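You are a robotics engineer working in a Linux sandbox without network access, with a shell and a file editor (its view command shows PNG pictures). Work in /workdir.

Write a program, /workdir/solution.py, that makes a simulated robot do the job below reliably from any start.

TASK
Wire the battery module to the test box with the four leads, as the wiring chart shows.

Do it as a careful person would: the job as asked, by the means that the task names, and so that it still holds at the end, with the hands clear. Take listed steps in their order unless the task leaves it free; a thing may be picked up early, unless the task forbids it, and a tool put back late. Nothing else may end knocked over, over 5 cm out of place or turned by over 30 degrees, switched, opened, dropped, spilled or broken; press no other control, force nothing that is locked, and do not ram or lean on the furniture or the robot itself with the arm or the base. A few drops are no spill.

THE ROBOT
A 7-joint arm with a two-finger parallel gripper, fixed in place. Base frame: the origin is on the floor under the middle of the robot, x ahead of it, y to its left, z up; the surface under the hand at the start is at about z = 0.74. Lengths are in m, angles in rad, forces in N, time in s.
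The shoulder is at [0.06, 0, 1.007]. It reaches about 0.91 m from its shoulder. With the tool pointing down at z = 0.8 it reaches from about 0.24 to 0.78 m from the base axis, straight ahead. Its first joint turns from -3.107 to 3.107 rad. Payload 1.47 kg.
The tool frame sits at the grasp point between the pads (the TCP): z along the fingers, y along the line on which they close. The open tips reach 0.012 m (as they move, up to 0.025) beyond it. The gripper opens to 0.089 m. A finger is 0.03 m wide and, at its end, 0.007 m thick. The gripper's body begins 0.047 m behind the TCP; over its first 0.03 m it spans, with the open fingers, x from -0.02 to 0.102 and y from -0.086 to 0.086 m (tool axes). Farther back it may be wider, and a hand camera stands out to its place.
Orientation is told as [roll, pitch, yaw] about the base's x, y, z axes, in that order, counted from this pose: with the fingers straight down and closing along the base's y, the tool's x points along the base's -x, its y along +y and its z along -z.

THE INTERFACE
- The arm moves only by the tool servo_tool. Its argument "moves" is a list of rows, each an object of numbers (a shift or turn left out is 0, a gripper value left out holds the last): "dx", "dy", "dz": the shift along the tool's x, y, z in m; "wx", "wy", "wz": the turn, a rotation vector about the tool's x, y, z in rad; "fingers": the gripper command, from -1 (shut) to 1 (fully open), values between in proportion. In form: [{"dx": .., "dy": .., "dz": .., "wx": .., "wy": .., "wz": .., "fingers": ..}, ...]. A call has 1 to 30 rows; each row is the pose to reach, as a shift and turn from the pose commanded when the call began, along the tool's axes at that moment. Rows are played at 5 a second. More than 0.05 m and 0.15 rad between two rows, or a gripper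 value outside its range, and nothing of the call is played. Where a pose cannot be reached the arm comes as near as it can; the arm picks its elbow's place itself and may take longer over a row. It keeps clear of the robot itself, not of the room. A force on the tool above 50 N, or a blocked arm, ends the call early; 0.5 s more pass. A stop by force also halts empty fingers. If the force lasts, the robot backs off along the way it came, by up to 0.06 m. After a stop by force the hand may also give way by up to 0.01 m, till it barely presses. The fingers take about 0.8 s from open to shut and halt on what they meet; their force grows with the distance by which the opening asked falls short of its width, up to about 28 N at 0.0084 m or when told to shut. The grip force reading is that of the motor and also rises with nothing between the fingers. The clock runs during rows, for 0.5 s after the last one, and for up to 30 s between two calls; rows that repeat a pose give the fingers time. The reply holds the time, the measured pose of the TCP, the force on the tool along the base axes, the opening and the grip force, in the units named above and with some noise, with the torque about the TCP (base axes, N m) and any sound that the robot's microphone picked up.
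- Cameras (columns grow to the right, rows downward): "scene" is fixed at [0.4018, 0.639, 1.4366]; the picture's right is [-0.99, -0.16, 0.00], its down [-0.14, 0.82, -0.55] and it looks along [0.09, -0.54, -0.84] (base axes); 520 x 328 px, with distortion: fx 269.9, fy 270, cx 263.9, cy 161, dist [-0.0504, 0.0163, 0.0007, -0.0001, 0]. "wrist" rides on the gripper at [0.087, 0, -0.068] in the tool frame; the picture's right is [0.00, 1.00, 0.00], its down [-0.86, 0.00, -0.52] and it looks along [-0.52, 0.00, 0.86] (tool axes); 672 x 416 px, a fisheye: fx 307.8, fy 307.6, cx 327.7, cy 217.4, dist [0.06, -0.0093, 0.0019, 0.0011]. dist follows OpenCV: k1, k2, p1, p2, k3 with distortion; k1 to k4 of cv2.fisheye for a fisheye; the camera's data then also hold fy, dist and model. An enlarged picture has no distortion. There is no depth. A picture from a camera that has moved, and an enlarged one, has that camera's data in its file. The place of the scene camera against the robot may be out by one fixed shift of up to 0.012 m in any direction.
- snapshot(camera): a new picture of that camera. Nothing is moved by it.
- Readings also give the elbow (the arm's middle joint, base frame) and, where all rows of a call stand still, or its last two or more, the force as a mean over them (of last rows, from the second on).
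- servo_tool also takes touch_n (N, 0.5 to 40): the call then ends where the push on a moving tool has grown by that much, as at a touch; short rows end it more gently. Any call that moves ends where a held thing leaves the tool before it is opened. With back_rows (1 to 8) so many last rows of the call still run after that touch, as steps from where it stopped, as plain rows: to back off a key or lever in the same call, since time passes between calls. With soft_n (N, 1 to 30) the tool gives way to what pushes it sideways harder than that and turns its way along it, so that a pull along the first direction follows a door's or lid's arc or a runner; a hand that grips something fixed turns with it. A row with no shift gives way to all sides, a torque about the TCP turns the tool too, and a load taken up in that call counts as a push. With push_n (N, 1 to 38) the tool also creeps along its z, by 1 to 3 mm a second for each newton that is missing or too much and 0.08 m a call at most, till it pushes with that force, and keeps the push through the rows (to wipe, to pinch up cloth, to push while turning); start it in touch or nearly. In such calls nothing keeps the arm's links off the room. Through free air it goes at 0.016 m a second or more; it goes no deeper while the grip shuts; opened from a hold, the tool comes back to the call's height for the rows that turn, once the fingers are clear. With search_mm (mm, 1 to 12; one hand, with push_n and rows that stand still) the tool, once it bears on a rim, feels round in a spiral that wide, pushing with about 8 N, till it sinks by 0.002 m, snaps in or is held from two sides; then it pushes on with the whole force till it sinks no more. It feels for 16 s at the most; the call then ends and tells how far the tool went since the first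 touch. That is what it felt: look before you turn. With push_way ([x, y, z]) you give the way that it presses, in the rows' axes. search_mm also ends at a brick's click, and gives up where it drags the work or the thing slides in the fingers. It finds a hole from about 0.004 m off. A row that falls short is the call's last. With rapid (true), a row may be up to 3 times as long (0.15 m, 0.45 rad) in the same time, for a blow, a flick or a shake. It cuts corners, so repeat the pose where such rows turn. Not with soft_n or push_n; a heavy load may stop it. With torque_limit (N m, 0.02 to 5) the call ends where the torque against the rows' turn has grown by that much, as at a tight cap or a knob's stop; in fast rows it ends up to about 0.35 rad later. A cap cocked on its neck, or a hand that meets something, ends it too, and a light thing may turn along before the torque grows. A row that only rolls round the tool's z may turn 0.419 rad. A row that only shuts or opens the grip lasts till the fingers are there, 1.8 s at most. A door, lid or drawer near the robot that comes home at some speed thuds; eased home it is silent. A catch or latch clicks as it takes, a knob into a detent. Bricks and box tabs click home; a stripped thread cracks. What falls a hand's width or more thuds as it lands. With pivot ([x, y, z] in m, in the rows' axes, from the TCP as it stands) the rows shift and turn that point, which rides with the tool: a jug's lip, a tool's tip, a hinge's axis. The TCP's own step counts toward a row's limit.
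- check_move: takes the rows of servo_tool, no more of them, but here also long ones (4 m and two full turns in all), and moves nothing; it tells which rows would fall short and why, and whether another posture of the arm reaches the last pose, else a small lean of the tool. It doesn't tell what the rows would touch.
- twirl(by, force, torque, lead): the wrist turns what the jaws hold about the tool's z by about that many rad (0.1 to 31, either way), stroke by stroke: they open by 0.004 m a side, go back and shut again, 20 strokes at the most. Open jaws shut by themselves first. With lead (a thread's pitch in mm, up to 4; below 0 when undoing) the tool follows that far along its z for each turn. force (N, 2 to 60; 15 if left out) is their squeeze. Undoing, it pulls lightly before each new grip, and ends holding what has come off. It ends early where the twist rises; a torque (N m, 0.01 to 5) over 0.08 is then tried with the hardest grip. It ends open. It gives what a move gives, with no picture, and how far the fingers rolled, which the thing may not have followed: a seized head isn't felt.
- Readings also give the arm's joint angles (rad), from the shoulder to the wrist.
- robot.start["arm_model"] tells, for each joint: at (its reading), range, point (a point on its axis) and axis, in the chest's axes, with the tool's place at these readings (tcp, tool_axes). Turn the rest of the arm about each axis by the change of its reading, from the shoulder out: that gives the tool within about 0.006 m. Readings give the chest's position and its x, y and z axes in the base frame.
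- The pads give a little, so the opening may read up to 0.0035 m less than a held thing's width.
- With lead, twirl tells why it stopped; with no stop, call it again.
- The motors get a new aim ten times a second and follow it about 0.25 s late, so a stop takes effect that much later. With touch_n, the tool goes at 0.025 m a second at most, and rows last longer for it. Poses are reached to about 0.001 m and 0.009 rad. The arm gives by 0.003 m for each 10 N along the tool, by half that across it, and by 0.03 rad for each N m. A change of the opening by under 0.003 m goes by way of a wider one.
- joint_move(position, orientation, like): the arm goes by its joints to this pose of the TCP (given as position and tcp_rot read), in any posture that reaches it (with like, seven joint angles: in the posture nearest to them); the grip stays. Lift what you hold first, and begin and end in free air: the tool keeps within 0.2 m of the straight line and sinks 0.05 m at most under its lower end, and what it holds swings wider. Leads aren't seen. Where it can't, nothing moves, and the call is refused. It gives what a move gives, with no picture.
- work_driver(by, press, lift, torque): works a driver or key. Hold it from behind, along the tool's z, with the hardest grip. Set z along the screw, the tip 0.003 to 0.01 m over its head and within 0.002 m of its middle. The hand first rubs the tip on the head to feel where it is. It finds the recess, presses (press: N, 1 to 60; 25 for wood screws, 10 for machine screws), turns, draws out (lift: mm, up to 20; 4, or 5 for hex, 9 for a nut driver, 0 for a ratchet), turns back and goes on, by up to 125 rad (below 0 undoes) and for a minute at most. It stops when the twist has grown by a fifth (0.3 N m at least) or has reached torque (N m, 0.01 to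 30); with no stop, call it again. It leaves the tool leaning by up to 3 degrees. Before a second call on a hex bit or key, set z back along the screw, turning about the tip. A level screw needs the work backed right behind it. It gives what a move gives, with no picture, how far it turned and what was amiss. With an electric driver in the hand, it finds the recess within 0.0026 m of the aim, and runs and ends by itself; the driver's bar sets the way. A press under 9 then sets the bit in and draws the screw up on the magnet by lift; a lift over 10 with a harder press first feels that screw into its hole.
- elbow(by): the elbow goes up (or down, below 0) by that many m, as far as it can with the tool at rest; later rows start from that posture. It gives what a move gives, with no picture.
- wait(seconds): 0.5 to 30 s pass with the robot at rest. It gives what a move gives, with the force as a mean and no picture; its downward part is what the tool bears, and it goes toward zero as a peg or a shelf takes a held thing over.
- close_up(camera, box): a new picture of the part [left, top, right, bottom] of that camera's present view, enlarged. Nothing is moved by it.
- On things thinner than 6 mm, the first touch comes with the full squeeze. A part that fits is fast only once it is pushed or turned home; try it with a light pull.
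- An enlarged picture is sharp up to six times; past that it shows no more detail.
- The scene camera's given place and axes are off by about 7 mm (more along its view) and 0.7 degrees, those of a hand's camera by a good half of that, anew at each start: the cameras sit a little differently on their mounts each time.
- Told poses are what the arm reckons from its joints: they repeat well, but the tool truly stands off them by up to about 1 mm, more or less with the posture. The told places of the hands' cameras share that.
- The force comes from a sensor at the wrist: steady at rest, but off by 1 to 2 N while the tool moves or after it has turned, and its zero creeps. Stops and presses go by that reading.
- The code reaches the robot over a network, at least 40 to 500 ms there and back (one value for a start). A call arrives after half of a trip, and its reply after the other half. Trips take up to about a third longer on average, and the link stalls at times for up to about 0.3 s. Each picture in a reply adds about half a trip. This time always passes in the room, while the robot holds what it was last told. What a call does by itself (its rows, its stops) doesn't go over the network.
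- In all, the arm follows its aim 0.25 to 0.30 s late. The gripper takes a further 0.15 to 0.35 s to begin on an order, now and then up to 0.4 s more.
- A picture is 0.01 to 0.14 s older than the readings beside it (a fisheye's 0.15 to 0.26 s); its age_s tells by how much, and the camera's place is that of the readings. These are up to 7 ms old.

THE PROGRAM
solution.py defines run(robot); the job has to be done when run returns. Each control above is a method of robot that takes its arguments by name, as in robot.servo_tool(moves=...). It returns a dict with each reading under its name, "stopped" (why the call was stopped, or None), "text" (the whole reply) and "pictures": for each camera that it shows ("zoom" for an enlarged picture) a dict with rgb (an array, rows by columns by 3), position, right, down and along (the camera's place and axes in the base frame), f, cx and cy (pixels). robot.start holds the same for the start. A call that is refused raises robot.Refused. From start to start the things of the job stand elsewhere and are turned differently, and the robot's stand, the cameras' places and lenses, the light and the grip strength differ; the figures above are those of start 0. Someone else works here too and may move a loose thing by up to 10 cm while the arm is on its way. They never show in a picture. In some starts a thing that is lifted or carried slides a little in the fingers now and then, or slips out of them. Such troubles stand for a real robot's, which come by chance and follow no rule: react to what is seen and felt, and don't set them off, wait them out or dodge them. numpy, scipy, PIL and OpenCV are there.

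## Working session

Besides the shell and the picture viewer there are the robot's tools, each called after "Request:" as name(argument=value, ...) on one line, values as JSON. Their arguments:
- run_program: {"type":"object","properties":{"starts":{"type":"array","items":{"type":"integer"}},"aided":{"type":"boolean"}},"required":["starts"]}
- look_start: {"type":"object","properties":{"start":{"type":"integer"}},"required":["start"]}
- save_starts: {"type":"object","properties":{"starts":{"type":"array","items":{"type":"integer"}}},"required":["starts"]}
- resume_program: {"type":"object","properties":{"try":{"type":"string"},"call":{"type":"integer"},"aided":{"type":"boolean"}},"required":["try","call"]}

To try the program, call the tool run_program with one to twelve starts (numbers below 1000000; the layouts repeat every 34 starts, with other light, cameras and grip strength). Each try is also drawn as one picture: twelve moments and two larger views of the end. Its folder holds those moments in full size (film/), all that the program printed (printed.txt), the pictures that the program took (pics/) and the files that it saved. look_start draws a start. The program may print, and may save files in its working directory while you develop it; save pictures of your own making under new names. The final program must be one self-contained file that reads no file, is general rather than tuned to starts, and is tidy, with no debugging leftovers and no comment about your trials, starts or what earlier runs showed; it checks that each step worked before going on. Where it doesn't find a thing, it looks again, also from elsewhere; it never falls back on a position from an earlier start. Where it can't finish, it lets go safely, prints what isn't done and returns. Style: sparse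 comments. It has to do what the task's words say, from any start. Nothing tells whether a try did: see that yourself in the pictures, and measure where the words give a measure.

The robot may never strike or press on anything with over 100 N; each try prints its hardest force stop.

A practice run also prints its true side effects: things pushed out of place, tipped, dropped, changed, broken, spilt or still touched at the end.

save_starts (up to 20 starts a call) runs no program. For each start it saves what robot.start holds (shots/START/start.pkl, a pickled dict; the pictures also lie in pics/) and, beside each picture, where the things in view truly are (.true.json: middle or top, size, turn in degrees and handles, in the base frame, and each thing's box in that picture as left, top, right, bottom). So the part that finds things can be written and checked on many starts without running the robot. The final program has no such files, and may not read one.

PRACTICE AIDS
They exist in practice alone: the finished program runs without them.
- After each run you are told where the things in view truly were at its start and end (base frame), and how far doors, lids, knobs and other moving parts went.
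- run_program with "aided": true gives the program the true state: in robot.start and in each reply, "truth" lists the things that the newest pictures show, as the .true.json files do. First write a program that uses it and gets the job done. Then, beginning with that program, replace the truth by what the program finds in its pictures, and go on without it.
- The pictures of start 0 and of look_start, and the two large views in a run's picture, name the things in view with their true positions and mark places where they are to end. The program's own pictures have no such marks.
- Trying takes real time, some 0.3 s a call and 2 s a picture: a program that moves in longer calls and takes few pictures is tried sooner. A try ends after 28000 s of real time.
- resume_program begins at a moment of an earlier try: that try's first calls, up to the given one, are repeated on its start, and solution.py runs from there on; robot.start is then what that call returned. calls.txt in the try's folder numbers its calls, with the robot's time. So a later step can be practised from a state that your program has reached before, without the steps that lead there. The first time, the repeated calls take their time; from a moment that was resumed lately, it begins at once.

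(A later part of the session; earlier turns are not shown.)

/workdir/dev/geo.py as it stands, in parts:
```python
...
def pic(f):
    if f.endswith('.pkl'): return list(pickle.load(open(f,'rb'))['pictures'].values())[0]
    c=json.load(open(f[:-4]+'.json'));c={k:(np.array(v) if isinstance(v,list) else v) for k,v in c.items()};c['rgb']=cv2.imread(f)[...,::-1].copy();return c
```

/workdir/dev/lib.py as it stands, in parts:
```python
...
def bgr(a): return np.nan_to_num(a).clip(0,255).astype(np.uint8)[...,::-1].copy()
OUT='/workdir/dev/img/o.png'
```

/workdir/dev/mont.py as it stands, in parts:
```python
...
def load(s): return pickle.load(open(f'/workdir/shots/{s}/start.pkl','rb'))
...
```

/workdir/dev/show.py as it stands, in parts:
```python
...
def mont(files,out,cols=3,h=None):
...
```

```bash
cd /workdir && for f in dev/build.py dev/lib.py dev/geo.py dev/show.py dev/kin.py dev/base.py dev/head.py dev/collect.py dev/cal.py dev/fing.py; do echo "=== $f"; cat $f; done
```

```text
=== dev/build.py
import glob,sys,re
def source(debug=True):
    s=''.join(open(f).read() for f in sorted(glob.glob('/workdir/src/*.py')) if debug or 'dbg' not in f)
    if not debug: s=''.join(l for l in s.splitlines(True) if '# DBG' not in l)
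    return s
if __name__=='__main__':
    s=source('final' not in sys.argv)
    for a in sys.argv[1:]:
        if a.endswith('.py'): s+=open(a).read()
    open('/workdir/solution.py','w').write(s)
=== dev/lib.py
import sys,pickle,json,glob,os,time
sys.path.insert(0,'/workdir/dev')
from build import source
from show import mont
from geo import pic
open('/tmp/sol_dbg.py','w').write(source())
exec(compile(source(),'/tmp/sol_dbg.py','exec'))
np.set_printoptions(precision=4,suppress=True,linewidth=200)
def bgr(a): return np.nan_to_num(a).clip(0,255).astype(np.uint8)[...,::-1].copy()
OUT='/workdir/dev/img/o.png'
=== dev/geo.py
import pickle,json,glob,numpy as np,cv2
def axes(c): return np.array([c['right'],c['down'],c['along']],float).T
def project(c,P):
    q=(np.asarray(P,float)-c['position'])@axes(c)
    x,y,z=q[...,0],q[...,1],q[...,2]
    if c.get('model')=='fisheye':
        r=np.hypot(x,y)+1e-12; t=np.arctan2(r,z); k=c['dist']
        s=t*(1+k[0]*t**2+k[1]*t**4+k[2]*t**6+k[3]*t**8)/r
        u,v=x*s,y*s
    elif c.get('model')=='radial':
        a,b=x/z,y/z;k=c['dist'];r2=a*a+b*b;s=1+k[0]*r2+k[1]*r2**2+k[4]*r2**3
        u=a*s+2*k[2]*a*b+k[3]*(r2+2*a*a);v=b*s+k[2]*(r2+2*b*b)+2*k[3]*a*b
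    else: u,v=x/z,y/z
    return np.stack([c['cx']+c['f']*u,c['cy']+c.get('fy',c['f'])*v],-1)
def rays(c,uv):
    uv=np.asarray(uv,float);u=(uv[...,0]-c['cx'])/c['f'];v=(uv[...,1]-c['cy'])/c.get('fy',c['f'])
    if c.get('model')=='fisheye':
        d=np.hypot(u,v)+1e-12;t=d.copy();k=c['dist']
        for _ in range(12): t=d/(1+k[0]*t**2+k[1]*t**4+k[2]*t**6+k[3]*t**8)
        q=np.stack([u/d*np.sin(t),v/d*np.sin(t),np.cos(t)],-1)
    else:
        q=np.stack([u,v,np.ones_like(u)],-1);q/=np.linalg.norm(q,axis=-1,keepdims=True)
    return q@axes(c).T
def hit(c,uv,p,n):
    d=rays(c,uv);n=np.array(n,float);t=((np.array(p)-c['position'])@n)/(d@n);return c['position']+d*t[...,None]
def pic(f):
    if f.endswith('.pkl'): return list(pickle.load(open(f,'rb'))['pictures'].values())[0]
    c=json.load(open(f[:-4]+'.json'));c={k:(np.array(v) if isinstance(v,list) else v) for k,v in c.items()};c['rgb']=cv2.imread(f)[...,::-1].copy();return c
=== dev/show.py
import sys,cv2,numpy as np
def mont(files,out,cols=3,h=None):
    ims=[cv2.imread(f) if isinstance(f,str) else f for f in files]
    if h: ims=[cv2.resize(i,(int(i.shape[1]*h/i.shape[0]),h),interpolation=cv2.INTER_AREA) for i in ims]
    H=max(i.shape[0] for i in ims);W=max(i.shape[1] for i in ims)
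    rows=(len(ims)+cols-1)//cols
    m=np.zeros((rows*H,min(cols,len(ims))*W,3),np.uint8)
    for k,i in enumerate(ims):
        y,x=k//cols*H,k%cols*W; m[y:y+i.shape[0],x:x+i.shape[1]]=i
        if isinstance(files[k],str): cv2.putText(m,files[k].split('/')[-1][:-4],(x+3,y+14),0,0.5,(0,255,255),1)
    cv2.imwrite(out,m)
if __name__=='__main__':
    mont(sys.argv[3:],'/workdir/dev/img/o.png',int(sys.argv[1]),int(sys.argv[2]) or None)
=== dev/kin.py
import pickle,json,numpy as np
from scipy.spatial.transform import Rotation as Rot
R0=np.diag([-1.,1,-1])
def tool(yaw, lean=0.0): return Rot.from_euler('xyz', [0, -lean, yaw]).as_matrix() @ R0
def rodr(a,t):
    K=np.array([[0,-a[2],a[1]],[a[2],0,-a[0]],[-a[1],a[0],0]]);return np.eye(3)+np.sin(t)*K+(1-np.cos(t))*K@K
class Kin:
    def __init__(s,st):
        m=st['arm_model'];C=np.array(st['chest axes']).T;o=np.array(st['chest position'])
        s.at=np.array(m['at']);s.lo,s.hi=np.array(m['range']).T
        s.pt=np.array(m['point'])@C.T+o;s.ax=np.array(m['axis'])@C.T;s.ax/=np.linalg.norm(s.ax,axis=1,keepdims=True)
        s.tcp=C@m['tcp']+o;s.R=C@np.array(m['tool_axes']).T
    def fk(s,q):
        R=np.eye(3);t=np.zeros(3);P=[];A=[]
        for i in range(7):
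            P.append(R@s.pt[i]+t);A.append(R@s.ax[i])
            Q=rodr(s.ax[i],q[i]-s.at[i]);t=t+R@(s.pt[i]-Q@s.pt[i]);R=R@Q
        return R@s.tcp+t,R@s.R,np.array(P),np.array(A)
    def ik(s,p,R,q,fix=None):
        q=np.array(q,float)
        for _ in range(80):
            x,Q,P,A=s.fk(q);e=np.r_[p-x,Rot.from_matrix(R@Q.T).as_rotvec()*0.3]
            if np.linalg.norm(e)<1e-4: return q
            J=np.c_[np.cross(A,x-P),A*0.3].T
            if fix is not None:J[:,fix]=0
            d=J.T@np.linalg.solve(J@J.T+1e-4*np.eye(6),e);q+=d*min(1,0.3/np.abs(d).max())
if __name__=='__main__':
    k=Kin(pickle.load(open('/workdir/shots/0/start.pkl','rb')))
    np.set_printoptions(precision=2,suppress=True,linewidth=200)
    for r,z in ((0.42,0.8),(0.55,0.8),(0.66,0.8),(0.75,0.77)):
        print(r)
        p=np.array([r,0,z]);R=tool(0,0.25);q=k.ik(p,R,[0,0.3,0,1.2,0,1,np.pi])
        x,Q,P,A=k.fk(q);print(q,P[3])
        for d in np.arange(0.1,1.3,0.1):
            q[6]=np.pi-d;q=k.ik(p,R,q,fix=6)
            if q is None:break
            if round(d*10)%2==0: print(round(d,1),q,k.fk(q)[2][3])
=== dev/base.py
import pickle, time
import numpy as np, cv2
from scipy.spatial.transform import Rotation as Rot
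R0 = np.diag([-1.0, 1.0, -1.0])
def rot_of(r): return Rot.from_euler('xyz', r).as_matrix() @ R0
def tool(yaw, lean=0.0): return Rot.from_euler('xyz', [0, -lean, yaw]).as_matrix() @ R0
class Arm:
    def __init__(s, robot):
        s.robot = robot; s.take(robot.start); s.cp, s.cR = s.p.copy(), s.R.copy(); s.n=0
    def take(s, r):
        s.last = r
        if 'position' in r:
            s.p = np.array(r['position']); s.R = rot_of(r['tcp_rot'])
        return r
    def go(s, p, R=None, step=0.04, turn=0.12, fingers=None, hold=0, **kw):
        R = s.cR if R is None else R
        p = np.array(p, float)
        while True:
            d = s.cR.T @ (p - s.cp); w = Rot.from_matrix(s.cR.T @ R).as_rotvec()
            n = max(1, int(np.ceil(max(np.linalg.norm(d) / step, np.linalg.norm(w) / turn))))
            m = min(n, 30-hold)
            rows = [dict(zip(('dx','dy','dz','wx','wy','wz'), map(float, np.r_[d, w] * (i + 1) / n))) for i in range(m)]
            if m == n: rows += [dict(rows[-1]) for _ in range(hold)]
            if fingers is not None:
                for r in rows: r['fingers'] = float(fingers)
            t=time.time()
            r = s.take(s.robot.servo_tool(moves=rows, **kw))
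            print('go', r['time_s'], round(time.time()-t,1), r['position'], r['tcp_rot'], 'F', r['force'], 'op', r['opening'], r['grasp_force'], r['stopped'], list(r.get('pictures',{})))
            if r['stopped']:
                s.cp, s.cR = s.p.copy(), s.R.copy(); return r
            s.cp = s.cp + s.cR @ d * m / n; s.cR = s.cR @ Rot.from_rotvec(w * m / n).as_matrix()
            if m == n: return r
    def save(s, r, name):
        pickle.dump(dict(r), open(name + '.pkl', 'wb'))
    def snap(s, name, cam='wrist'):
        t=time.time(); r = s.robot.snapshot(camera=cam); s.save(r, name); print('snap',name,round(time.time()-t,1)); return r
    def zoom(s, name, box, cam='wrist'):
        t=time.time(); r = s.robot.close_up(camera=cam, box=box); s.save(r, name); print('zoom',name,round(time.time()-t,1)); return r
=== dev/head.py
import pickle, time
import numpy as np, cv2
from scipy.spatial.transform import Rotation as Rot
R0 = np.diag([-1.0, 1.0, -1.0])
def rot_of(r): return Rot.from_euler('xyz', r).as_matrix() @ R0
def tool(yaw, lean=0.0): return Rot.from_euler('xyz', [0, -lean, yaw]).as_matrix() @ R0
class Arm:
    def __init__(s, robot):
        s.robot = robot; s.take(robot.start); s.cp, s.cR = s.p.copy(), s.R.copy(); s.n=0
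    def take(s, r):
        s.last = r
        if 'position' in r:
            s.p = np.array(r['position']); s.R = rot_of(r['tcp_rot'])
        return r
    def go(s, p, R=None, step=0.04, turn=0.12, fingers=None, hold=0, **kw):
        R = s.cR if R is None else R
        p = np.array(p, float)
        while True:
            d = s.cR.T @ (p - s.cp); w = Rot.from_matrix(s.cR.T @ R).as_rotvec()
            n = max(1, int(np.ceil(max(np.linalg.norm(d) / step, np.linalg.norm(w) / turn))))
            m = min(n, 30-hold)
            rows = [dict(zip(('dx','dy','dz','wx','wy','wz'), map(float, np.r_[d, w] * (i + 1) / n))) for i in range(m)]
            if m == n: rows += [dict(rows[-1]) for _ in range(hold)]
            if fingers is not None:
                for r in rows: r['fingers'] = float(fingers)
            t=time.time()
            r = s.take(s.robot.servo_tool(moves=rows, **kw))
            print('go', r['time_s'], round(time.time()-t,1), r['position'], r['tcp_rot'], 'F', r['force'], 'op', r['opening'], r['grasp_force'], r['stopped'], list(r.get('pictures',{})))
            if r['stopped']:
                s.cp, s.cR = s.p.copy(), s.R.copy(); return r
            s.cp = s.cp + s.cR @ d * m / n; s.cR = s.cR @ Rot.from_rotvec(w * m / n).as_matrix()
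            if np.linalg.norm(s.cp-s.p)>0.004 and not kw:
                print(r['text']); s.cp,s.cR=s.p.copy(),s.R.copy(); return r
            if m == n: return r
    def save(s, r, name):
        pickle.dump(dict(r), open(name + '.pkl', 'wb'))
    def snap(s, name, cam='wrist'):
        t=time.time(); r = s.robot.snapshot(camera=cam); s.save(r, name); print('snap',name,round(time.time()-t,1)); return r
    def zoom(s, name, box, cam='wrist'):
        t=time.time(); r = s.robot.close_up(camera=cam, box=box); s.save(r, name); print('zoom',name,round(time.time()-t,1)); return r
def unit(a): return np.array([np.cos(a),np.sin(a),0])
def proj(c,P):
    q=(np.asarray(P,float)-c['position'])@np.array([c['right'],c['down'],c['along']]).T
    x,y,z=q
    r=np.hypot(x,y)+1e-12; t=np.arctan2(r,z); k=c['dist']
    s=t*(1+k[0]*t**2+k[1]*t**4+k[2]*t**6+k[3]*t**8)/r
    return np.array([c['cx']+c['f']*x*s,c['cy']+c['fy']*y*s])
def run(robot):
    a = Arm(robot)
    def J(): print('   q',a.last['joint angles'],a.last["joints allow a turn about the tool's z of"])
    def zoomat(name,P,h):
        c=a.snap(name+'w')['pictures']['wrist']; u=proj(c,P)
        return a.zoom(name,[int(u[0]-h),int(u[1]-h),int(u[0]+h),int(u[1]+h)])
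    def op(w): return w/0.0889*2-1
=== dev/collect.py

import pickle, time
import numpy as np, cv2
from scipy.spatial.transform import Rotation as Rot
R0 = np.diag([-1.0, 1.0, -1.0])
def rot_of(r): return Rot.from_euler('xyz', r).as_matrix() @ R0
def tool(yaw, lean=0.0): return Rot.from_euler('xyz', [0, -lean, yaw]).as_matrix() @ R0
class Arm:
    def __init__(s, robot):
        s.robot = robot; s.take(robot.start); s.cp, s.cR = s.p.copy(), s.R.copy(); s.n=0
    def take(s, r):
        s.last = r
        if 'position' in r:
            s.p = np.array(r['position']); s.R = rot_of(r['tcp_rot'])
        return r
    def go(s, p, R=None, step=0.04, turn=0.12, fingers=None, hold=0, **kw):
        R = s.cR if R is None else R
        p = np.array(p, float)
        while True:
            d = s.cR.T @ (p - s.cp); w = Rot.from_matrix(s.cR.T @ R).as_rotvec()
            n = max(1, int(np.ceil(max(np.linalg.norm(d) / step, np.linalg.norm(w) / turn))))
            m = min(n, 30-hold)
            rows = [dict(zip(('dx','dy','dz','wx','wy','wz'), map(float, np.r_[d, w] * (i + 1) / n))) for i in range(m)]
            if m == n: rows += [dict(rows[-1]) for _ in range(hold)]
            if fingers is not None:
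                for r in rows: r['fingers'] = float(fingers)
            t=time.time()
            r = s.take(s.robot.servo_tool(moves=rows, **kw))
            if 0: print("go", r['time_s'], round(time.time()-t,1), r['position'], r['tcp_rot'], 'F', r['force'], 'op', r['opening'], r['grasp_force'], r['stopped'], list(r.get('pictures',{})))
            if r['stopped']:
                s.cp, s.cR = s.p.copy(), s.R.copy(); return r
            s.cp = s.cp + s.cR @ d * m / n; s.cR = s.cR @ Rot.from_rotvec(w * m / n).as_matrix()
            if np.linalg.norm(s.cp-s.p)>0.004 and not kw:
                print("short",np.round(s.cp-s.p,3)); s.cp,s.cR=s.p.copy(),s.R.copy(); return r
            if m == n: return r
    def save(s, r, name):
        pickle.dump(dict(r), open(name + '.pkl', 'wb'))
    def snap(s, name, cam='wrist'):
        t=time.time(); r = s.robot.snapshot(camera=cam); s.save(r, name); return r
    def zoom(s, name, box, cam='wrist'):
        t=time.time(); r = s.robot.close_up(camera=cam, box=box); s.save(r, name); return r
def unit(a): return np.array([np.cos(a),np.sin(a),0])
def proj(c,P):
    q=(np.asarray(P,float)-c['position'])@np.array([c['right'],c['down'],c['along']]).T
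    x,y,z=q
    r=np.hypot(x,y)+1e-12; t=np.arctan2(r,z); k=c['dist']
    s=t*(1+k[0]*t**2+k[1]*t**4+k[2]*t**6+k[3]*t**8)/r
    return np.array([c['cx']+c['f']*x*s,c['cy']+c['fy']*y*s])
def run(robot):
    a = Arm(robot)
    def J(): print('   q',a.last['joint angles'],a.last["joints allow a turn about the tool's z of"])
    def zoomat(name,P,h):
        c=a.snap(name+'w')['pictures']['wrist']; u=proj(c,P)
        return a.zoom(name,[int(u[0]-h),int(u[1]-h),int(u[0]+h),int(u[1]+h)])
    def op(w): return w/0.0889*2-1
    CAM=np.array([0.087,0,-0.068])
    TR={}
    def snap(n):
        r=a.snap(n); pickle.dump((a.p,a.R,a.last['joint angles'],a.last['opening']),open(n+'_pose.pkl','wb'))
        for t in r['truth']: TR[(t['name'],tuple(t['centre']))]=t
        return r['pictures']['wrist']
    def side(s):
        q=a.last['joint angles'][6]
        if q*s<0:
            for k in range(4): a.go(a.cp,a.cR@Rot.from_rotvec([0,0,s*np.pi/2]).as_matrix(),turn=0.4)
    for t in robot.start['truth']: TR[(t['name'],tuple(t['centre']))]=t
    a.go([0.33,0,1.06],tool(0,0.1),fingers=-0.95,hold=3);snap('s1')
    a.go([0.36,0,1.06],tool(0,0.85));snap('chart')
    a.go([0.34,0,0.98],tool(0,0.5));c=snap('s2')
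    B=find_units(View(c),0.74)
    print({k:np.round(u.score,2).tolist() for k,u in B.items()})
    for k,box in enumerate(([70,20,370,300],[290,20,590,300])):
        u=find_units(View(a.zoom(f's2z{k}',box)['pictures']['zoom']),0.74)
        for kk,x in u.items():
            if kk not in B or x.score[0]>B[kk].score[0]: B[kk]=x
    a.go([0.36,0,1.0],tool(0,0.2))
    sg=np.sign(a.last['joint angles'][6])
    for nm in (['box','module'] if sg>0 else ['module','box']):
        if nm not in B: print('no',nm); continue
        b=B[nm];yb=b.yaw;S=b.middle
        s=1 if nm=='box' else -1
        if np.sign(a.last['joint angles'][6])!=s:
            a.go([0.40,0,1.0],tool(0,0))
            for k in range(2): a.go(a.cp,a.cR@Rot.from_rotvec([0,0,s*np.pi/2]).as_matrix(),turn=0.4)
            xm=max(u.middle[0] for u in B.values());ym=np.mean([u.middle[1] for u in B.values()])
            a.go([xm+0.06,ym,1.06],tool(np.pi,-0.45));snap('rear')
            a.go([0.40,0,1.0],tool(np.pi,0))
            for k in range(2): a.go(a.cp,a.cR@Rot.from_rotvec([0,0,s*np.pi/2]).as_matrix(),turn=0.4)
        for k,(dy,lean,el,dist) in enumerate(((0,0.0,1.0,0.22),(0.1*s,0.5,0.6,0.22),(0.7*s,0.15,0.9,0.22))):
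            y=yb+dy;R=tool(y,lean);C=S-unit(y)*dist*np.cos(el)+[0,0,dist*np.sin(el)]
            a.go(C-R@CAM,R)
            c=snap(f'{nm[:3]}{k}')
            U=np.array([proj(c,S+unit(yb+np.pi/2)*t+[0,0,z]) for t in(-0.1,0.1) for z in (-0.02,0.02)])
            lo=np.clip(U.min(0),0,[672,416]);hi=np.clip(U.max(0),0,[672,416])
            a.zoom(f'{nm[:3]}{k}z',[int(v) for v in (*lo,*hi)])
        a.go([0.40,-s*0.25,1.02],tool(0,0))
        R=tool(s*1.57,-0.15)
        a.go(np.array([0.56,S[1]-s*0.33,1.12])-R@CAM,R);snap(f'{nm[:3]}B')
        a.go([0.40,-s*0.25,1.02],tool(0,0))
    pickle.dump(list(TR.values()),open('truth.pkl','wb'))
=== dev/cal.py
exec(open('/workdir/dev/lib.py').read())
res={}
for s in (21,1,22,24):
    D=f'/workdir/runs/009_start{s}/'
    U=find_units(View(pic(D+'s2.pkl')),0.74)
    S=[]
    for kind,u in U.items():
        for k in range(3):
            v=View(pic(D+f'{kind[:3]}{k}z.pkl'))
            w=find_units(View(pic(D+f'{kind[:3]}{k}.pkl')),0.74).get(kind,u)
            S+=[(v,kind,i,p) for i in range(4) if (p:=find_disc(v,w,i)) is not None]
    for sp in (0.047,0.049,0.048):
        SOCKET_OFFSETS[:]=np.array([1.5,.5,-.5,-1.5])*sp
        m,e=adjust(list(U.values()),S,np.zeros(6),True)
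        print(s,sp,m*1000,round(e*1000,3),[(u.block()[0]) for k,u in U.items()])
    res[s]=(m,{k:(u.middle,u.yaw) for k,u in U.items()})
pickle.dump(res,open('/workdir/dev/cal9.pkl','wb'))
=== dev/fing.py
exec(open('/workdir/dev/lib.py').read())
CP=np.array([0.0866,0,-0.0687]);al=np.array([-0.5176,0,0.8556]);CA=np.array([[0,1,0],np.cross(al,[0,1,0]),al]).T
def toolview(p,m):
    p=dict(p);p['position']=CP;p['right'],p['down'],p['along']=CA.T;return View(p,m)
if __name__=='__main__':
    cal=pickle.load(open('/workdir/dev/cal9.pkl','rb'));ims=[]
    for s in (21,1,24):
        v=toolview(pickle.load(open(f'/workdir/shots/{s}/start.pkl','rb'))['pictures']['wrist'],cal[s][0])
        im=cv2.resize(bgr(255*(v.rgb[240:400,100:250]/255)**0.6),None,fx=4,fy=4,interpolation=cv2.INTER_CUBIC)
        w=0.0889/2;zt=0.012
        for a,b in (((0.015,w,zt),(0.015,w+0.007,zt)),((0.015,w+0.007,zt),(0.015,w+0.007,zt-0.03)),((0.015,w,zt),(-0.015,w,zt)),((-0.015,w,zt),(-0.015,w,zt-0.04)),((0.012,w+0.014,zt-0.01),(0.012,w+0.014,zt-0.035))):
            P=np.linspace(a,b,8)*[1,-1,1]
            for u in (v.project(P)-[100,240]+0.5)*4-0.5: cv2.circle(im,tuple(int(round(x)) for x in u),1,(0,0,255),-1)
        ims.append(im)
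    mont(ims,OUT,3)
```

```bash
cd /workdir && ls runs/009_start21 runs/006_start7 && python3 - <<'E'
exec(open('/workdir/dev/lib.py').read())
ims=[]
for s in (21,1,22,24):
    D=f'/workdir/runs/009_start{s}/'
    for n in ('s1','chart','rear'):
        ims.append(bgr(pic(D+n+'.pkl')['rgb']))
mont(ims,OUT,3)
E
```

```text
runs/006_start7:
above.pkl
abovew.pkl
after.pkl
afterw.pkl
calls.txt
down.pkl
downw.pkl
end.pkl
film
film.png
in.pkl
inw.pkl
near.pkl
near2.pkl
near2w.pkl
nearw.pkl
pics
pre.pkl
prew.pkl
printed.txt
sc.pkl
shut.pkl
shutw.pkl
solution.py
touch.pkl
touchw.pkl
up.pkl
upw.pkl

runs/009_start21:
box0.pkl
box0_pose.pkl
box0z.pkl
box1.pkl
box1_pose.pkl
box1z.pkl
box2.pkl
box2_pose.pkl
box2z.pkl
boxB.pkl
boxB_pose.pkl
calls.txt
chart.pkl
chart_pose.pkl
film
film.png
mod0.pkl
mod0_pose.pkl
mod0z.pkl
mod1.pkl
mod1_pose.pkl
mod1z.pkl
mod2.pkl
mod2_pose.pkl
mod2z.pkl
modB.pkl
modB_pose.pkl
pics
printed.txt
rear.pkl
rear_pose.pkl
s1.pkl
s1_pose.pkl
s2.pkl
s2_pose.pkl
s2z0.pkl
s2z1.pkl
solution.py
truth.pkl
```

View /workdir/dev/img/o.png

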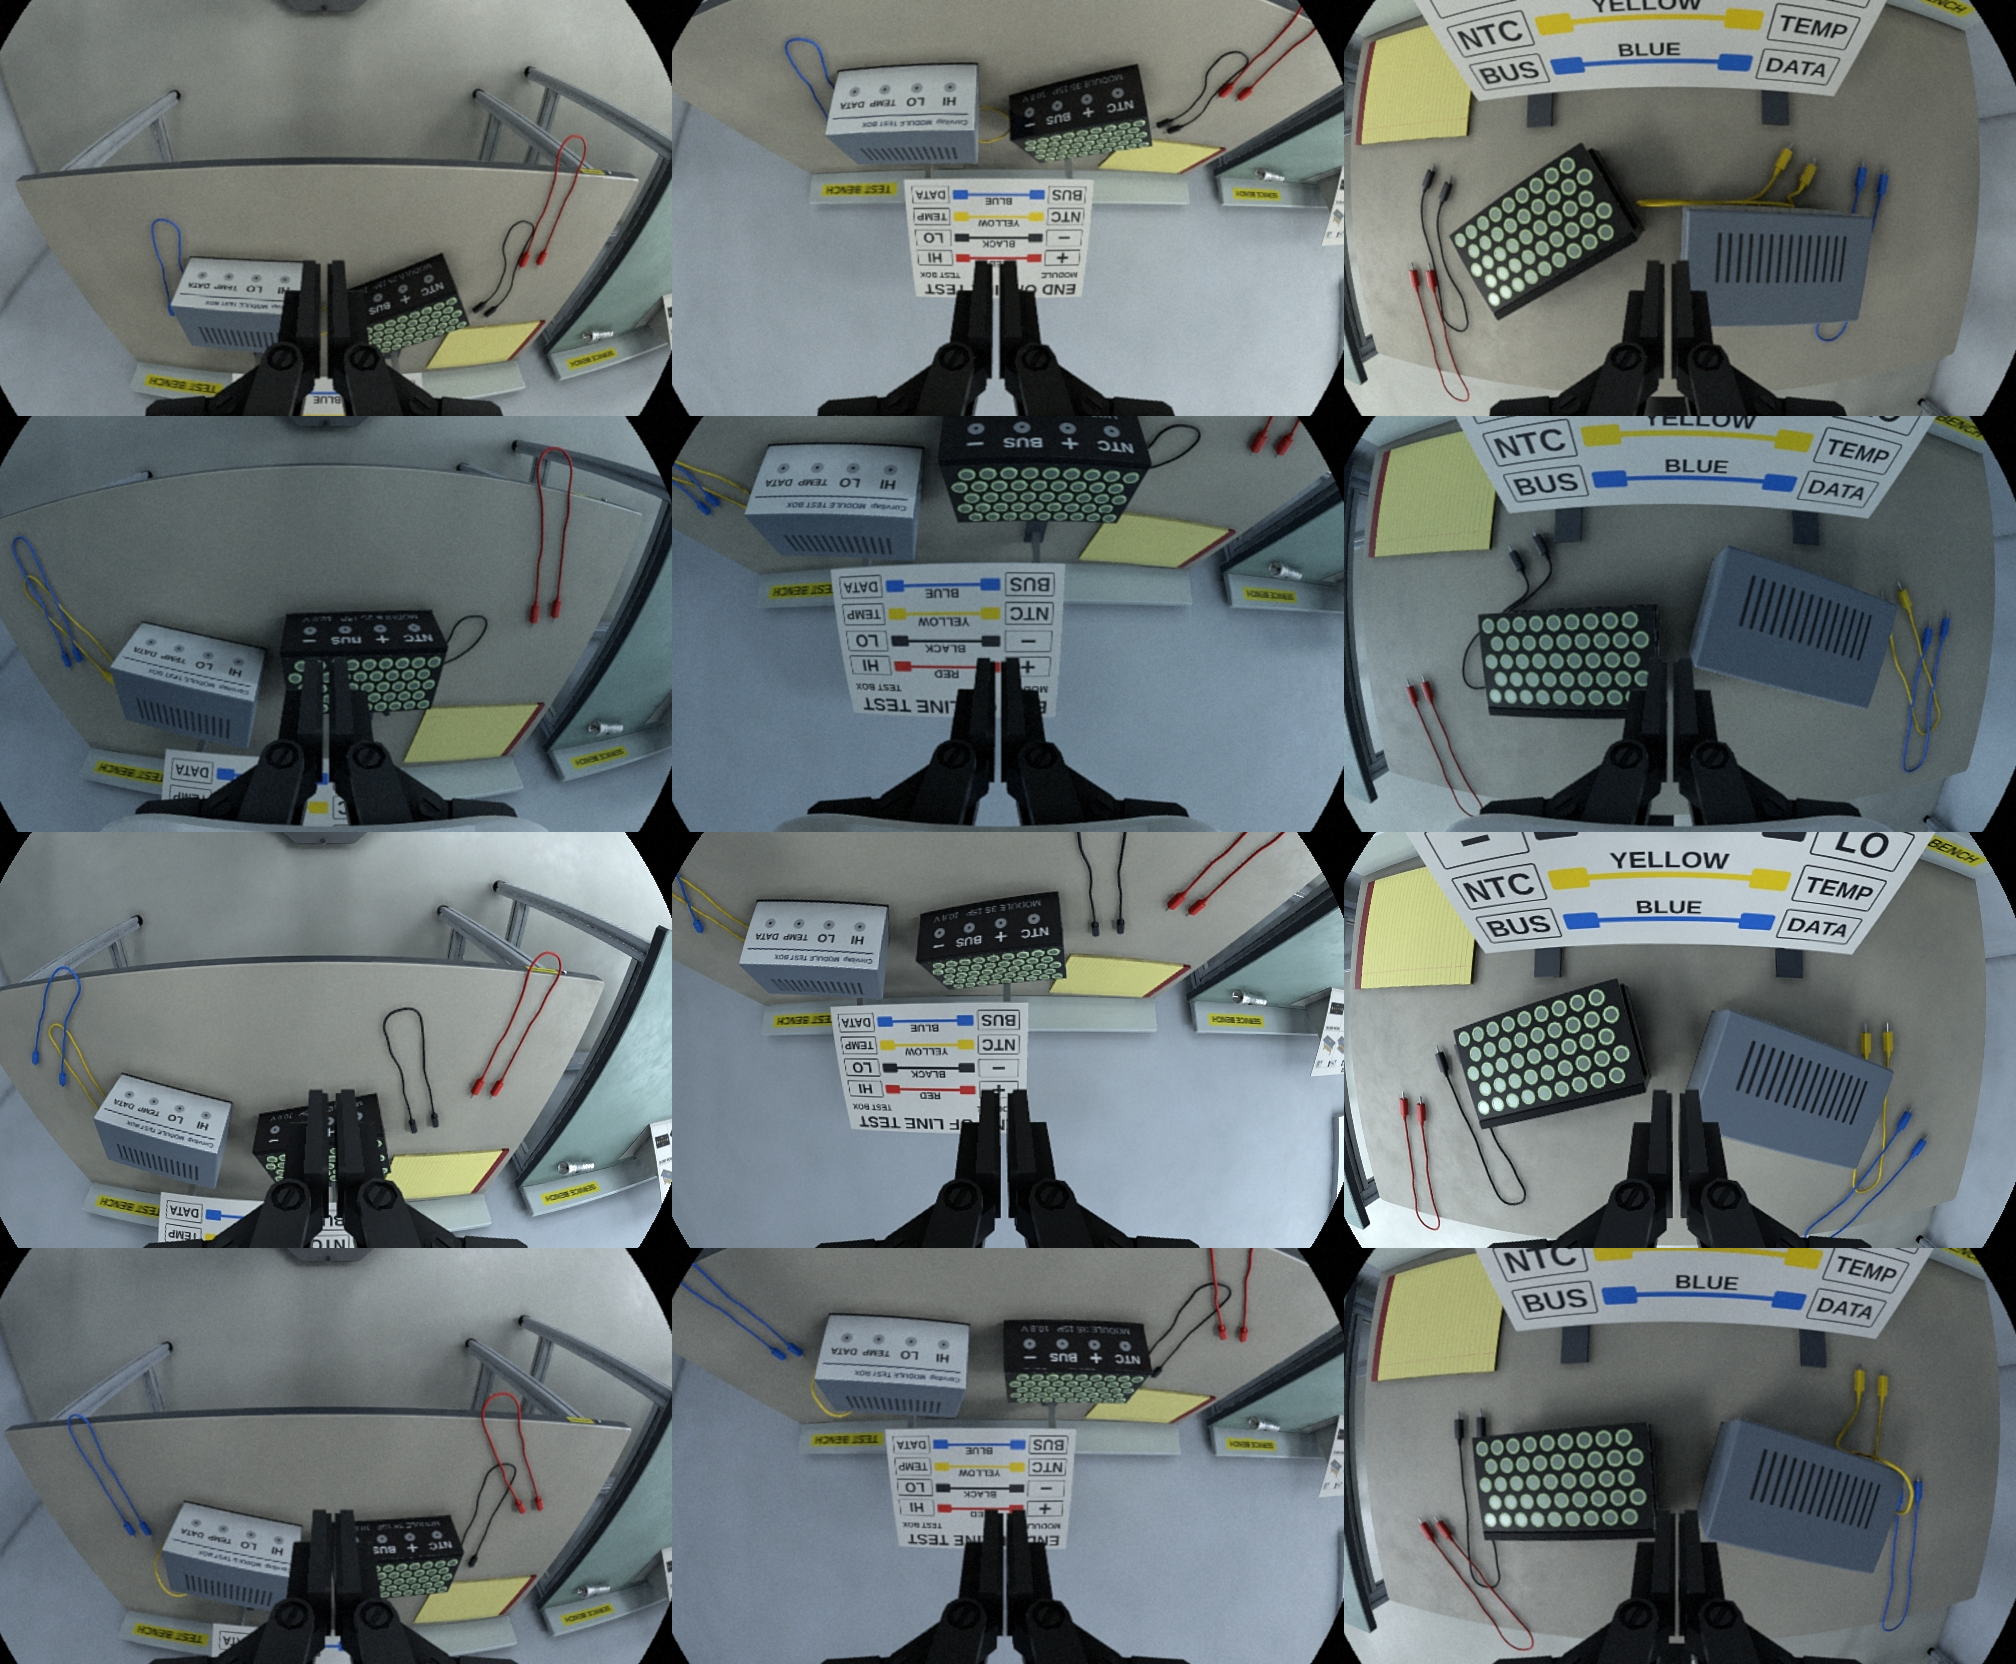

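```bash
cd /workdir && python3 - <<'E'
import pickle,glob,json
T=pickle.load(open('runs/009_start21/truth.pkl','rb'))
for t in T: print({k:v for k,v in t.items() if k not in('box','boxes')})
print(glob.glob('shots/0/*'),glob.glob('shots/0/pics/*'))
st=pickle.load(open('shots/0/start.pkl','rb'))
print({k:v for k,v in st.items() if k not in('pictures','text')})
r=pickle.load(open('runs/006_start7/end.pkl','rb'));print(r.keys())
print(open('runs/006_start7/printed.txt').read()[-3500:])
E
```

```text
{'name': 'red test lead', 'centre': [0.473, 0.405, 0.741], 'corners': [[0.368, 0.418, 0.736], [0.369, 0.381, 0.736], [0.601, 0.391, 0.746], [0.598, 0.435, 0.746]], 'top_z': 0.746}
{'name': 'red test plug', 'centre': [0.623, 0.436, 0.746], 'size': [0.013, 0.013, 0.054], 'yaw': -87.0, 'tilt': 90, 'foot_top_z': [0.74, 0.753]}
{'name': 'red test plug', 'centre': [0.626, 0.392, 0.746], 'size': [0.013, 0.013, 0.054], 'yaw': -87.0, 'tilt': 90, 'foot_top_z': [0.74, 0.753]}
{'name': 'black test lead', 'centre': [0.64, 0.369, 0.742], 'corners': [[0.538, 0.375, 0.742], [0.537, 0.334, 0.742], [0.751, 0.353, 0.746], [0.773, 0.391, 0.746]], 'top_z': 0.746}
{'name': 'black test plug', 'centre': [0.795, 0.378, 0.746], 'size': [0.013, 0.013, 0.054], 'yaw': -120.0, 'tilt': 90, 'foot_top_z': [0.74, 0.753]}
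{'name': 'blue test lead', 'centre': [0.637, -0.301, 0.742], 'corners': [[0.527, -0.294, 0.742], [0.757, -0.348, 0.746], [0.766, -0.305, 0.746], [0.535, -0.257, 0.742]], 'top_z': 0.746}
{'name': 'blue test plug', 'centre': [0.79, -0.31, 0.746], 'size': [0.013, 0.013, 0.054], 'yaw': -102.0, 'tilt': 90, 'foot_top_z': [0.74, 0.753]}
{'name': 'blue test plug', 'centre': [0.781, -0.353, 0.746], 'size': [0.013, 0.013, 0.054], 'yaw': -102.0, 'tilt': 90, 'foot_top_z': [0.74, 0.753]}
{'name': 'test box', 'centre': [0.678, -0.144, 0.798], 'size': [0.22, 0.13, 0.115], 'yaw': -92.0, 'tilt': 0, 'foot_top_z': [0.74, 0.855]}
{'name': 'black test plug', 'centre': [0.773, 0.34, 0.746], 'size': [0.013, 0.013, 0.054], 'yaw': -120.0, 'tilt': 90, 'foot_top_z': [0.74, 0.753]}
{'name': 'yellow test lead', 'centre': [0.752, -0.088, 0.766], 'corners': [[0.75, 0.021, 0.779], [0.743, -0.196, 0.745], [0.769, -0.207, 0.747], [0.75, 0.021, 0.775]], 'top_z': 0.811}
{'name': 'battery module', 'centre': [0.711, 0.145, 0.784], 'size': [0.22, 0.13, 0.088], 'yaw': -60.0, 'tilt': 0, 'foot_top_z': [0.74, 0.828]}
{'name': 'yellow test plug', 'centre': [0.811, -0.18, 0.746], 'size': [0.013, 0.013, 0.054], 'yaw': -118.0, 'tilt': 90, 'foot_top_z': [0.74, 0.753]}
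{'name': 'yellow test plug', 'centre': [0.791, -0.219, 0.747], 'size': [0.013, 0.013, 0.054], 'yaw': -118.0, 'tilt': 90, 'foot_top_z': [0.74, 0.754]}
['shots/0/start.pkl', 'shots/0/pics'] ['shots/0/pics/000_wrist.true.json', 'shots/0/pics/000_scene.png', 'shots/0/pics/000_wrist.json', 'shots/0/pics/000_scene.json', 'shots/0/pics/000_scene.true.json', 'shots/0/pics/000_wrist.png']
{'stopped': None, 'time_s': 0.0, 'position': [0.4733, 0.2099, 1.0972], 'tcp_rot': [0.0, 0.0, 0.0], 'force': [0.0, 0.0, 0.0], 'wrist_torque': [0.0, 0.0, 0.0], 'opening': 0.0888, 'grasp_force': 0.1, 'joint angles': [0.454, -0.047, 0.016, 1.721, 0.002, 1.466, -2.674], 'elbow': [0.094, 0.018, 1.3017], 'chest position': [0.0002, -0.0, 1.0069], 'chest axes': [[1.0, 0.0004, 0.0], [-0.0004, 1.0, 0.0], [0.0, 0.0, 1.0]], 'arm_model': {'at': [0.45309, -0.0473, 0.01588, 1.72142, 0.00105, 1.46677, -2.67297], 'range': [[-3.05433, 3.05433], [-2.02458, 2.05949], [-3.05433, 3.05433], [-0.05236, 3.15905], [-3.05433, 3.05433], [-1.65806, 3.10669], [-3.05433, 3.05433]], 'point': [[0.06, 0.0, 0.0], [0.06, 0.0, 0.0], [0.0475, -0.0061, 0.2927], [0.0943, 0.0176, 0.2952], [0.4053, 0.1752, 0.3369], [0.4053, 0.1752, 0.3369], [0.4732, 0.2096, 0.24]], 'axis': [[0.0, 0.0, 1.0], [-0.4377, 0.8991, 0.0], [-0.0426, -0.0207, 0.9989], [-0.452, 0.892, -0.0008], [0.8873, 0.4495, -0.1031], [-0.4519, 0.8921, 0.0002], [0.0006, 0.0006, -1.0]], 'slides': [False, False, False, False, False, False, False], 'tcp': [0.4733, 0.2097, 0.0902], 'tool_axes': [[-1.0, -0.0003, -0.0006], [-0.0003, 1.0, 0.0006], [0.0006, 0.0006, -1.0]]}}
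dict_keys(['stopped', 'text', 'taken', 'truth', 'pictures'])
17.8 5.1 [0.372, -0.3197, 0.8514] [0.001, -0.253, 0.017] F [0.2, -0.2, -0.5] op 0.0128 22.0 None []
   q [-1.037, 0.017, 0.185, 2.436, 0.367, 0.553, 1.972] [1.047, -4.887]
go 19.1 2.9 [0.4317, -0.238, 0.8016] [0.001, -0.253, 0.017] F [-0.1, 0.1, -0.3] op 0.0128 22.1 None []
   q [-0.873, 0.122, 0.284, 2.519, 0.363, 0.318, 2.196] [0.873, -6.283]
snap nearw 2.3
zoom near 1.8
snap sc 0.8
go 20.8 1.3 [0.4537, -0.239, 0.8022] [0.001, -0.253, 0.016] F [-0.2, -0.3, -0.2] op 0.0128 22.3 None []
   q [-0.836, 0.169, 0.269, 2.456, 0.305, 0.325, 2.269] [0.873, -6.283]
snap near2w 1.7
zoom near2 1.7
go 23.6 2.8 [0.4624, -0.2379, 0.8015] [0.001, -0.251, 0.017] F [-0.9, 0.3, 0.3] op 0.0128 22.2 stopped in row 7: the force on the tool changed by as much as was asked; the commanded pose now lies on the row's line, as far along as the tool got []
time_s: 23.6
position: [0.4624, -0.2379, 0.8015]
tcp_rot: [0.001, -0.251, 0.017]
force: [-0.9, 0.3, 0.3]
wrist_torque: [-0.03, 0.04, -0.01]
opening: 0.0128
grasp_force: 22.2
joint angles: [-0.815, 0.19, 0.26, 2.433, 0.284, 0.326, 2.299]
elbow: [0.142, -0.067, 1.2849]
joints allow a turn about the tool's z of: [0.873, -6.283]
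chest position: [-0.0, 0.0001, 1.0071]
chest axes: [[1.0, 0.0, 0.0], [0.0, 1.0, 0.0], [0.0, 0.0, 1.0]]
stopped in row 7: the force on the tool changed by as much as was asked; the commanded pose now lies on the row's line, as far along as the tool got
snap touchw 1.5
zoom touch 1.5
time_s: 33.0
position: [0.4775, -0.2345, 0.8067]
tcp_rot: [0.007, -0.209, 0.014]
force: [-1.2, 0.7, 0.4]
mean force: [-8.01, 1.07, 1.61]
wrist_torque: [-0.05, 0.12, 0.03]
opening: 0.0128
grasp_force: 21.5
joint angles: [-0.738, 0.213, 0.202, 2.363, 0.19, 0.403, 2.416]
elbow: [0.1499, -0.068, 1.2828]
joints allow a turn about the tool's z of: [0.698, -6.283]
the tool went since the first touch: [0.0148, 0.0036, 0.005]
chest position: [-0.0, 0.0001, 1.0071]
chest axes: [[1.0, 0.0, 0.0], [0.0, 1.0, 0.0], [0.0, 0.0, 1.0]]
heard: snap
stopped in row 5: it sank and bears again, or is held from two sides; the commanded pose is now the measured one
snap inw 2.0
zoom in 1.5
[{'name': 'blue test plug', 'centre': [0.493, -0.235, 0.785], 'size': [0.013, 0.013, 0.054], 'yaw': -89.0, 'tilt': 91, 'foot_top_z': [0.778, 0.792]}, {'name': 'blue test plug', 'centre': [0.657, -0.486, 0.747], 'size': [0.013, 0.013, 0.054], 'yaw': -113.0, 'tilt': 90, 'foot_top_z': [0.74, 0.754]}]
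go 34.9 1.8 [0.4774, -0.2345, 0.8066] [0.007, -0.211, 0.012] F [2.7, -0.6, -1.1] op 0.0128 22.3 None []
go 37.2 1.4 [0.4763, -0.2343, 0.8064] [0.007, -0.211, 0.012] F [0.1, 0.0, 0.0] op 0.0279 0.0 None []
go 38.3 0.9 [0.4562, -0.234, 0.8657] [0.007, -0.213, 0.012] F [0.1, -0.2, 0.0] op 0.0279 0.1 None []
snap afterw 1.8
zoom after 1.3
[{'name': 'blue test lead', 'centre': [0.487, -0.367, 0.759], 'corners': [[0.414, -0.362, 0.755], [0.634, -0.476, 0.747], [0.634, -0.476, 0.747], [0.468, -0.235, 0.785]], 'top_z': 0.79}, {'name': 'blue test plug', 'centre': [0.493, -0.235, 0.785], 'size': [0.013, 0.013, 0.054], 'yaw': -89.0, 'tilt': 91, 'foot_top_z': [0.778, 0.792]}, {'name': 'blue test plug', 'centre': [0.657, -0.486, 0.747], 'size': [0.013, 0.013, 0.054], 'yaw': -113.0, 'tilt': 90, 'foot_top_z': [0.74, 0.754]}, {'name': 'test box', 'centre': [0.57, -0.162, 0.798], 'size': [0.22, 0.13, 0.115], 'yaw': -89.0, 'tilt': 0, 'foot_top_z': [0.74, 0.855]}]
go 40.6 1.2 [0.4993, -0.3007, 1.0486] [0.005, -0.002, -0.004] F [0.3, 0.0, 0.0] op 0.0279 0.1 None []
snap end 1.4
```

```bash
cd /workdir && python3 - <<'E'
exec(open('/workdir/dev/lib.py').read())
ims=[]
for n in ('pre','down','shut','up','near','near2','touch','in','after'):
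    p=pic(f'runs/006_start7/{n}.pkl');print(n,p['rgb'].shape,p['f'],p['cx'],p['cy'])
    ims.append(bgr(255*(p['rgb']/255)**0.7))
mont(ims,OUT,3,560)
E
```

```text
pre (672, 672, 3) 1686.2 334.3 326.8
down (672, 672, 3) 1584.9 328.4 -106.3
shut (672, 672, 3) 1588.3 328.8 -101.6
up (672, 672, 3) 1588.3 328.8 -101.6
near (672, 672, 3) 1297.8 339.1 -134.1
near2 (672, 672, 3) 1557.1 323.0 -155.3
touch (672, 672, 3) 1580.0 328.4 -116.6
in (672, 672, 3) 1610.4 374.0 -45.5
after (672, 672, 3) 1429.8 364.0 303.3
```

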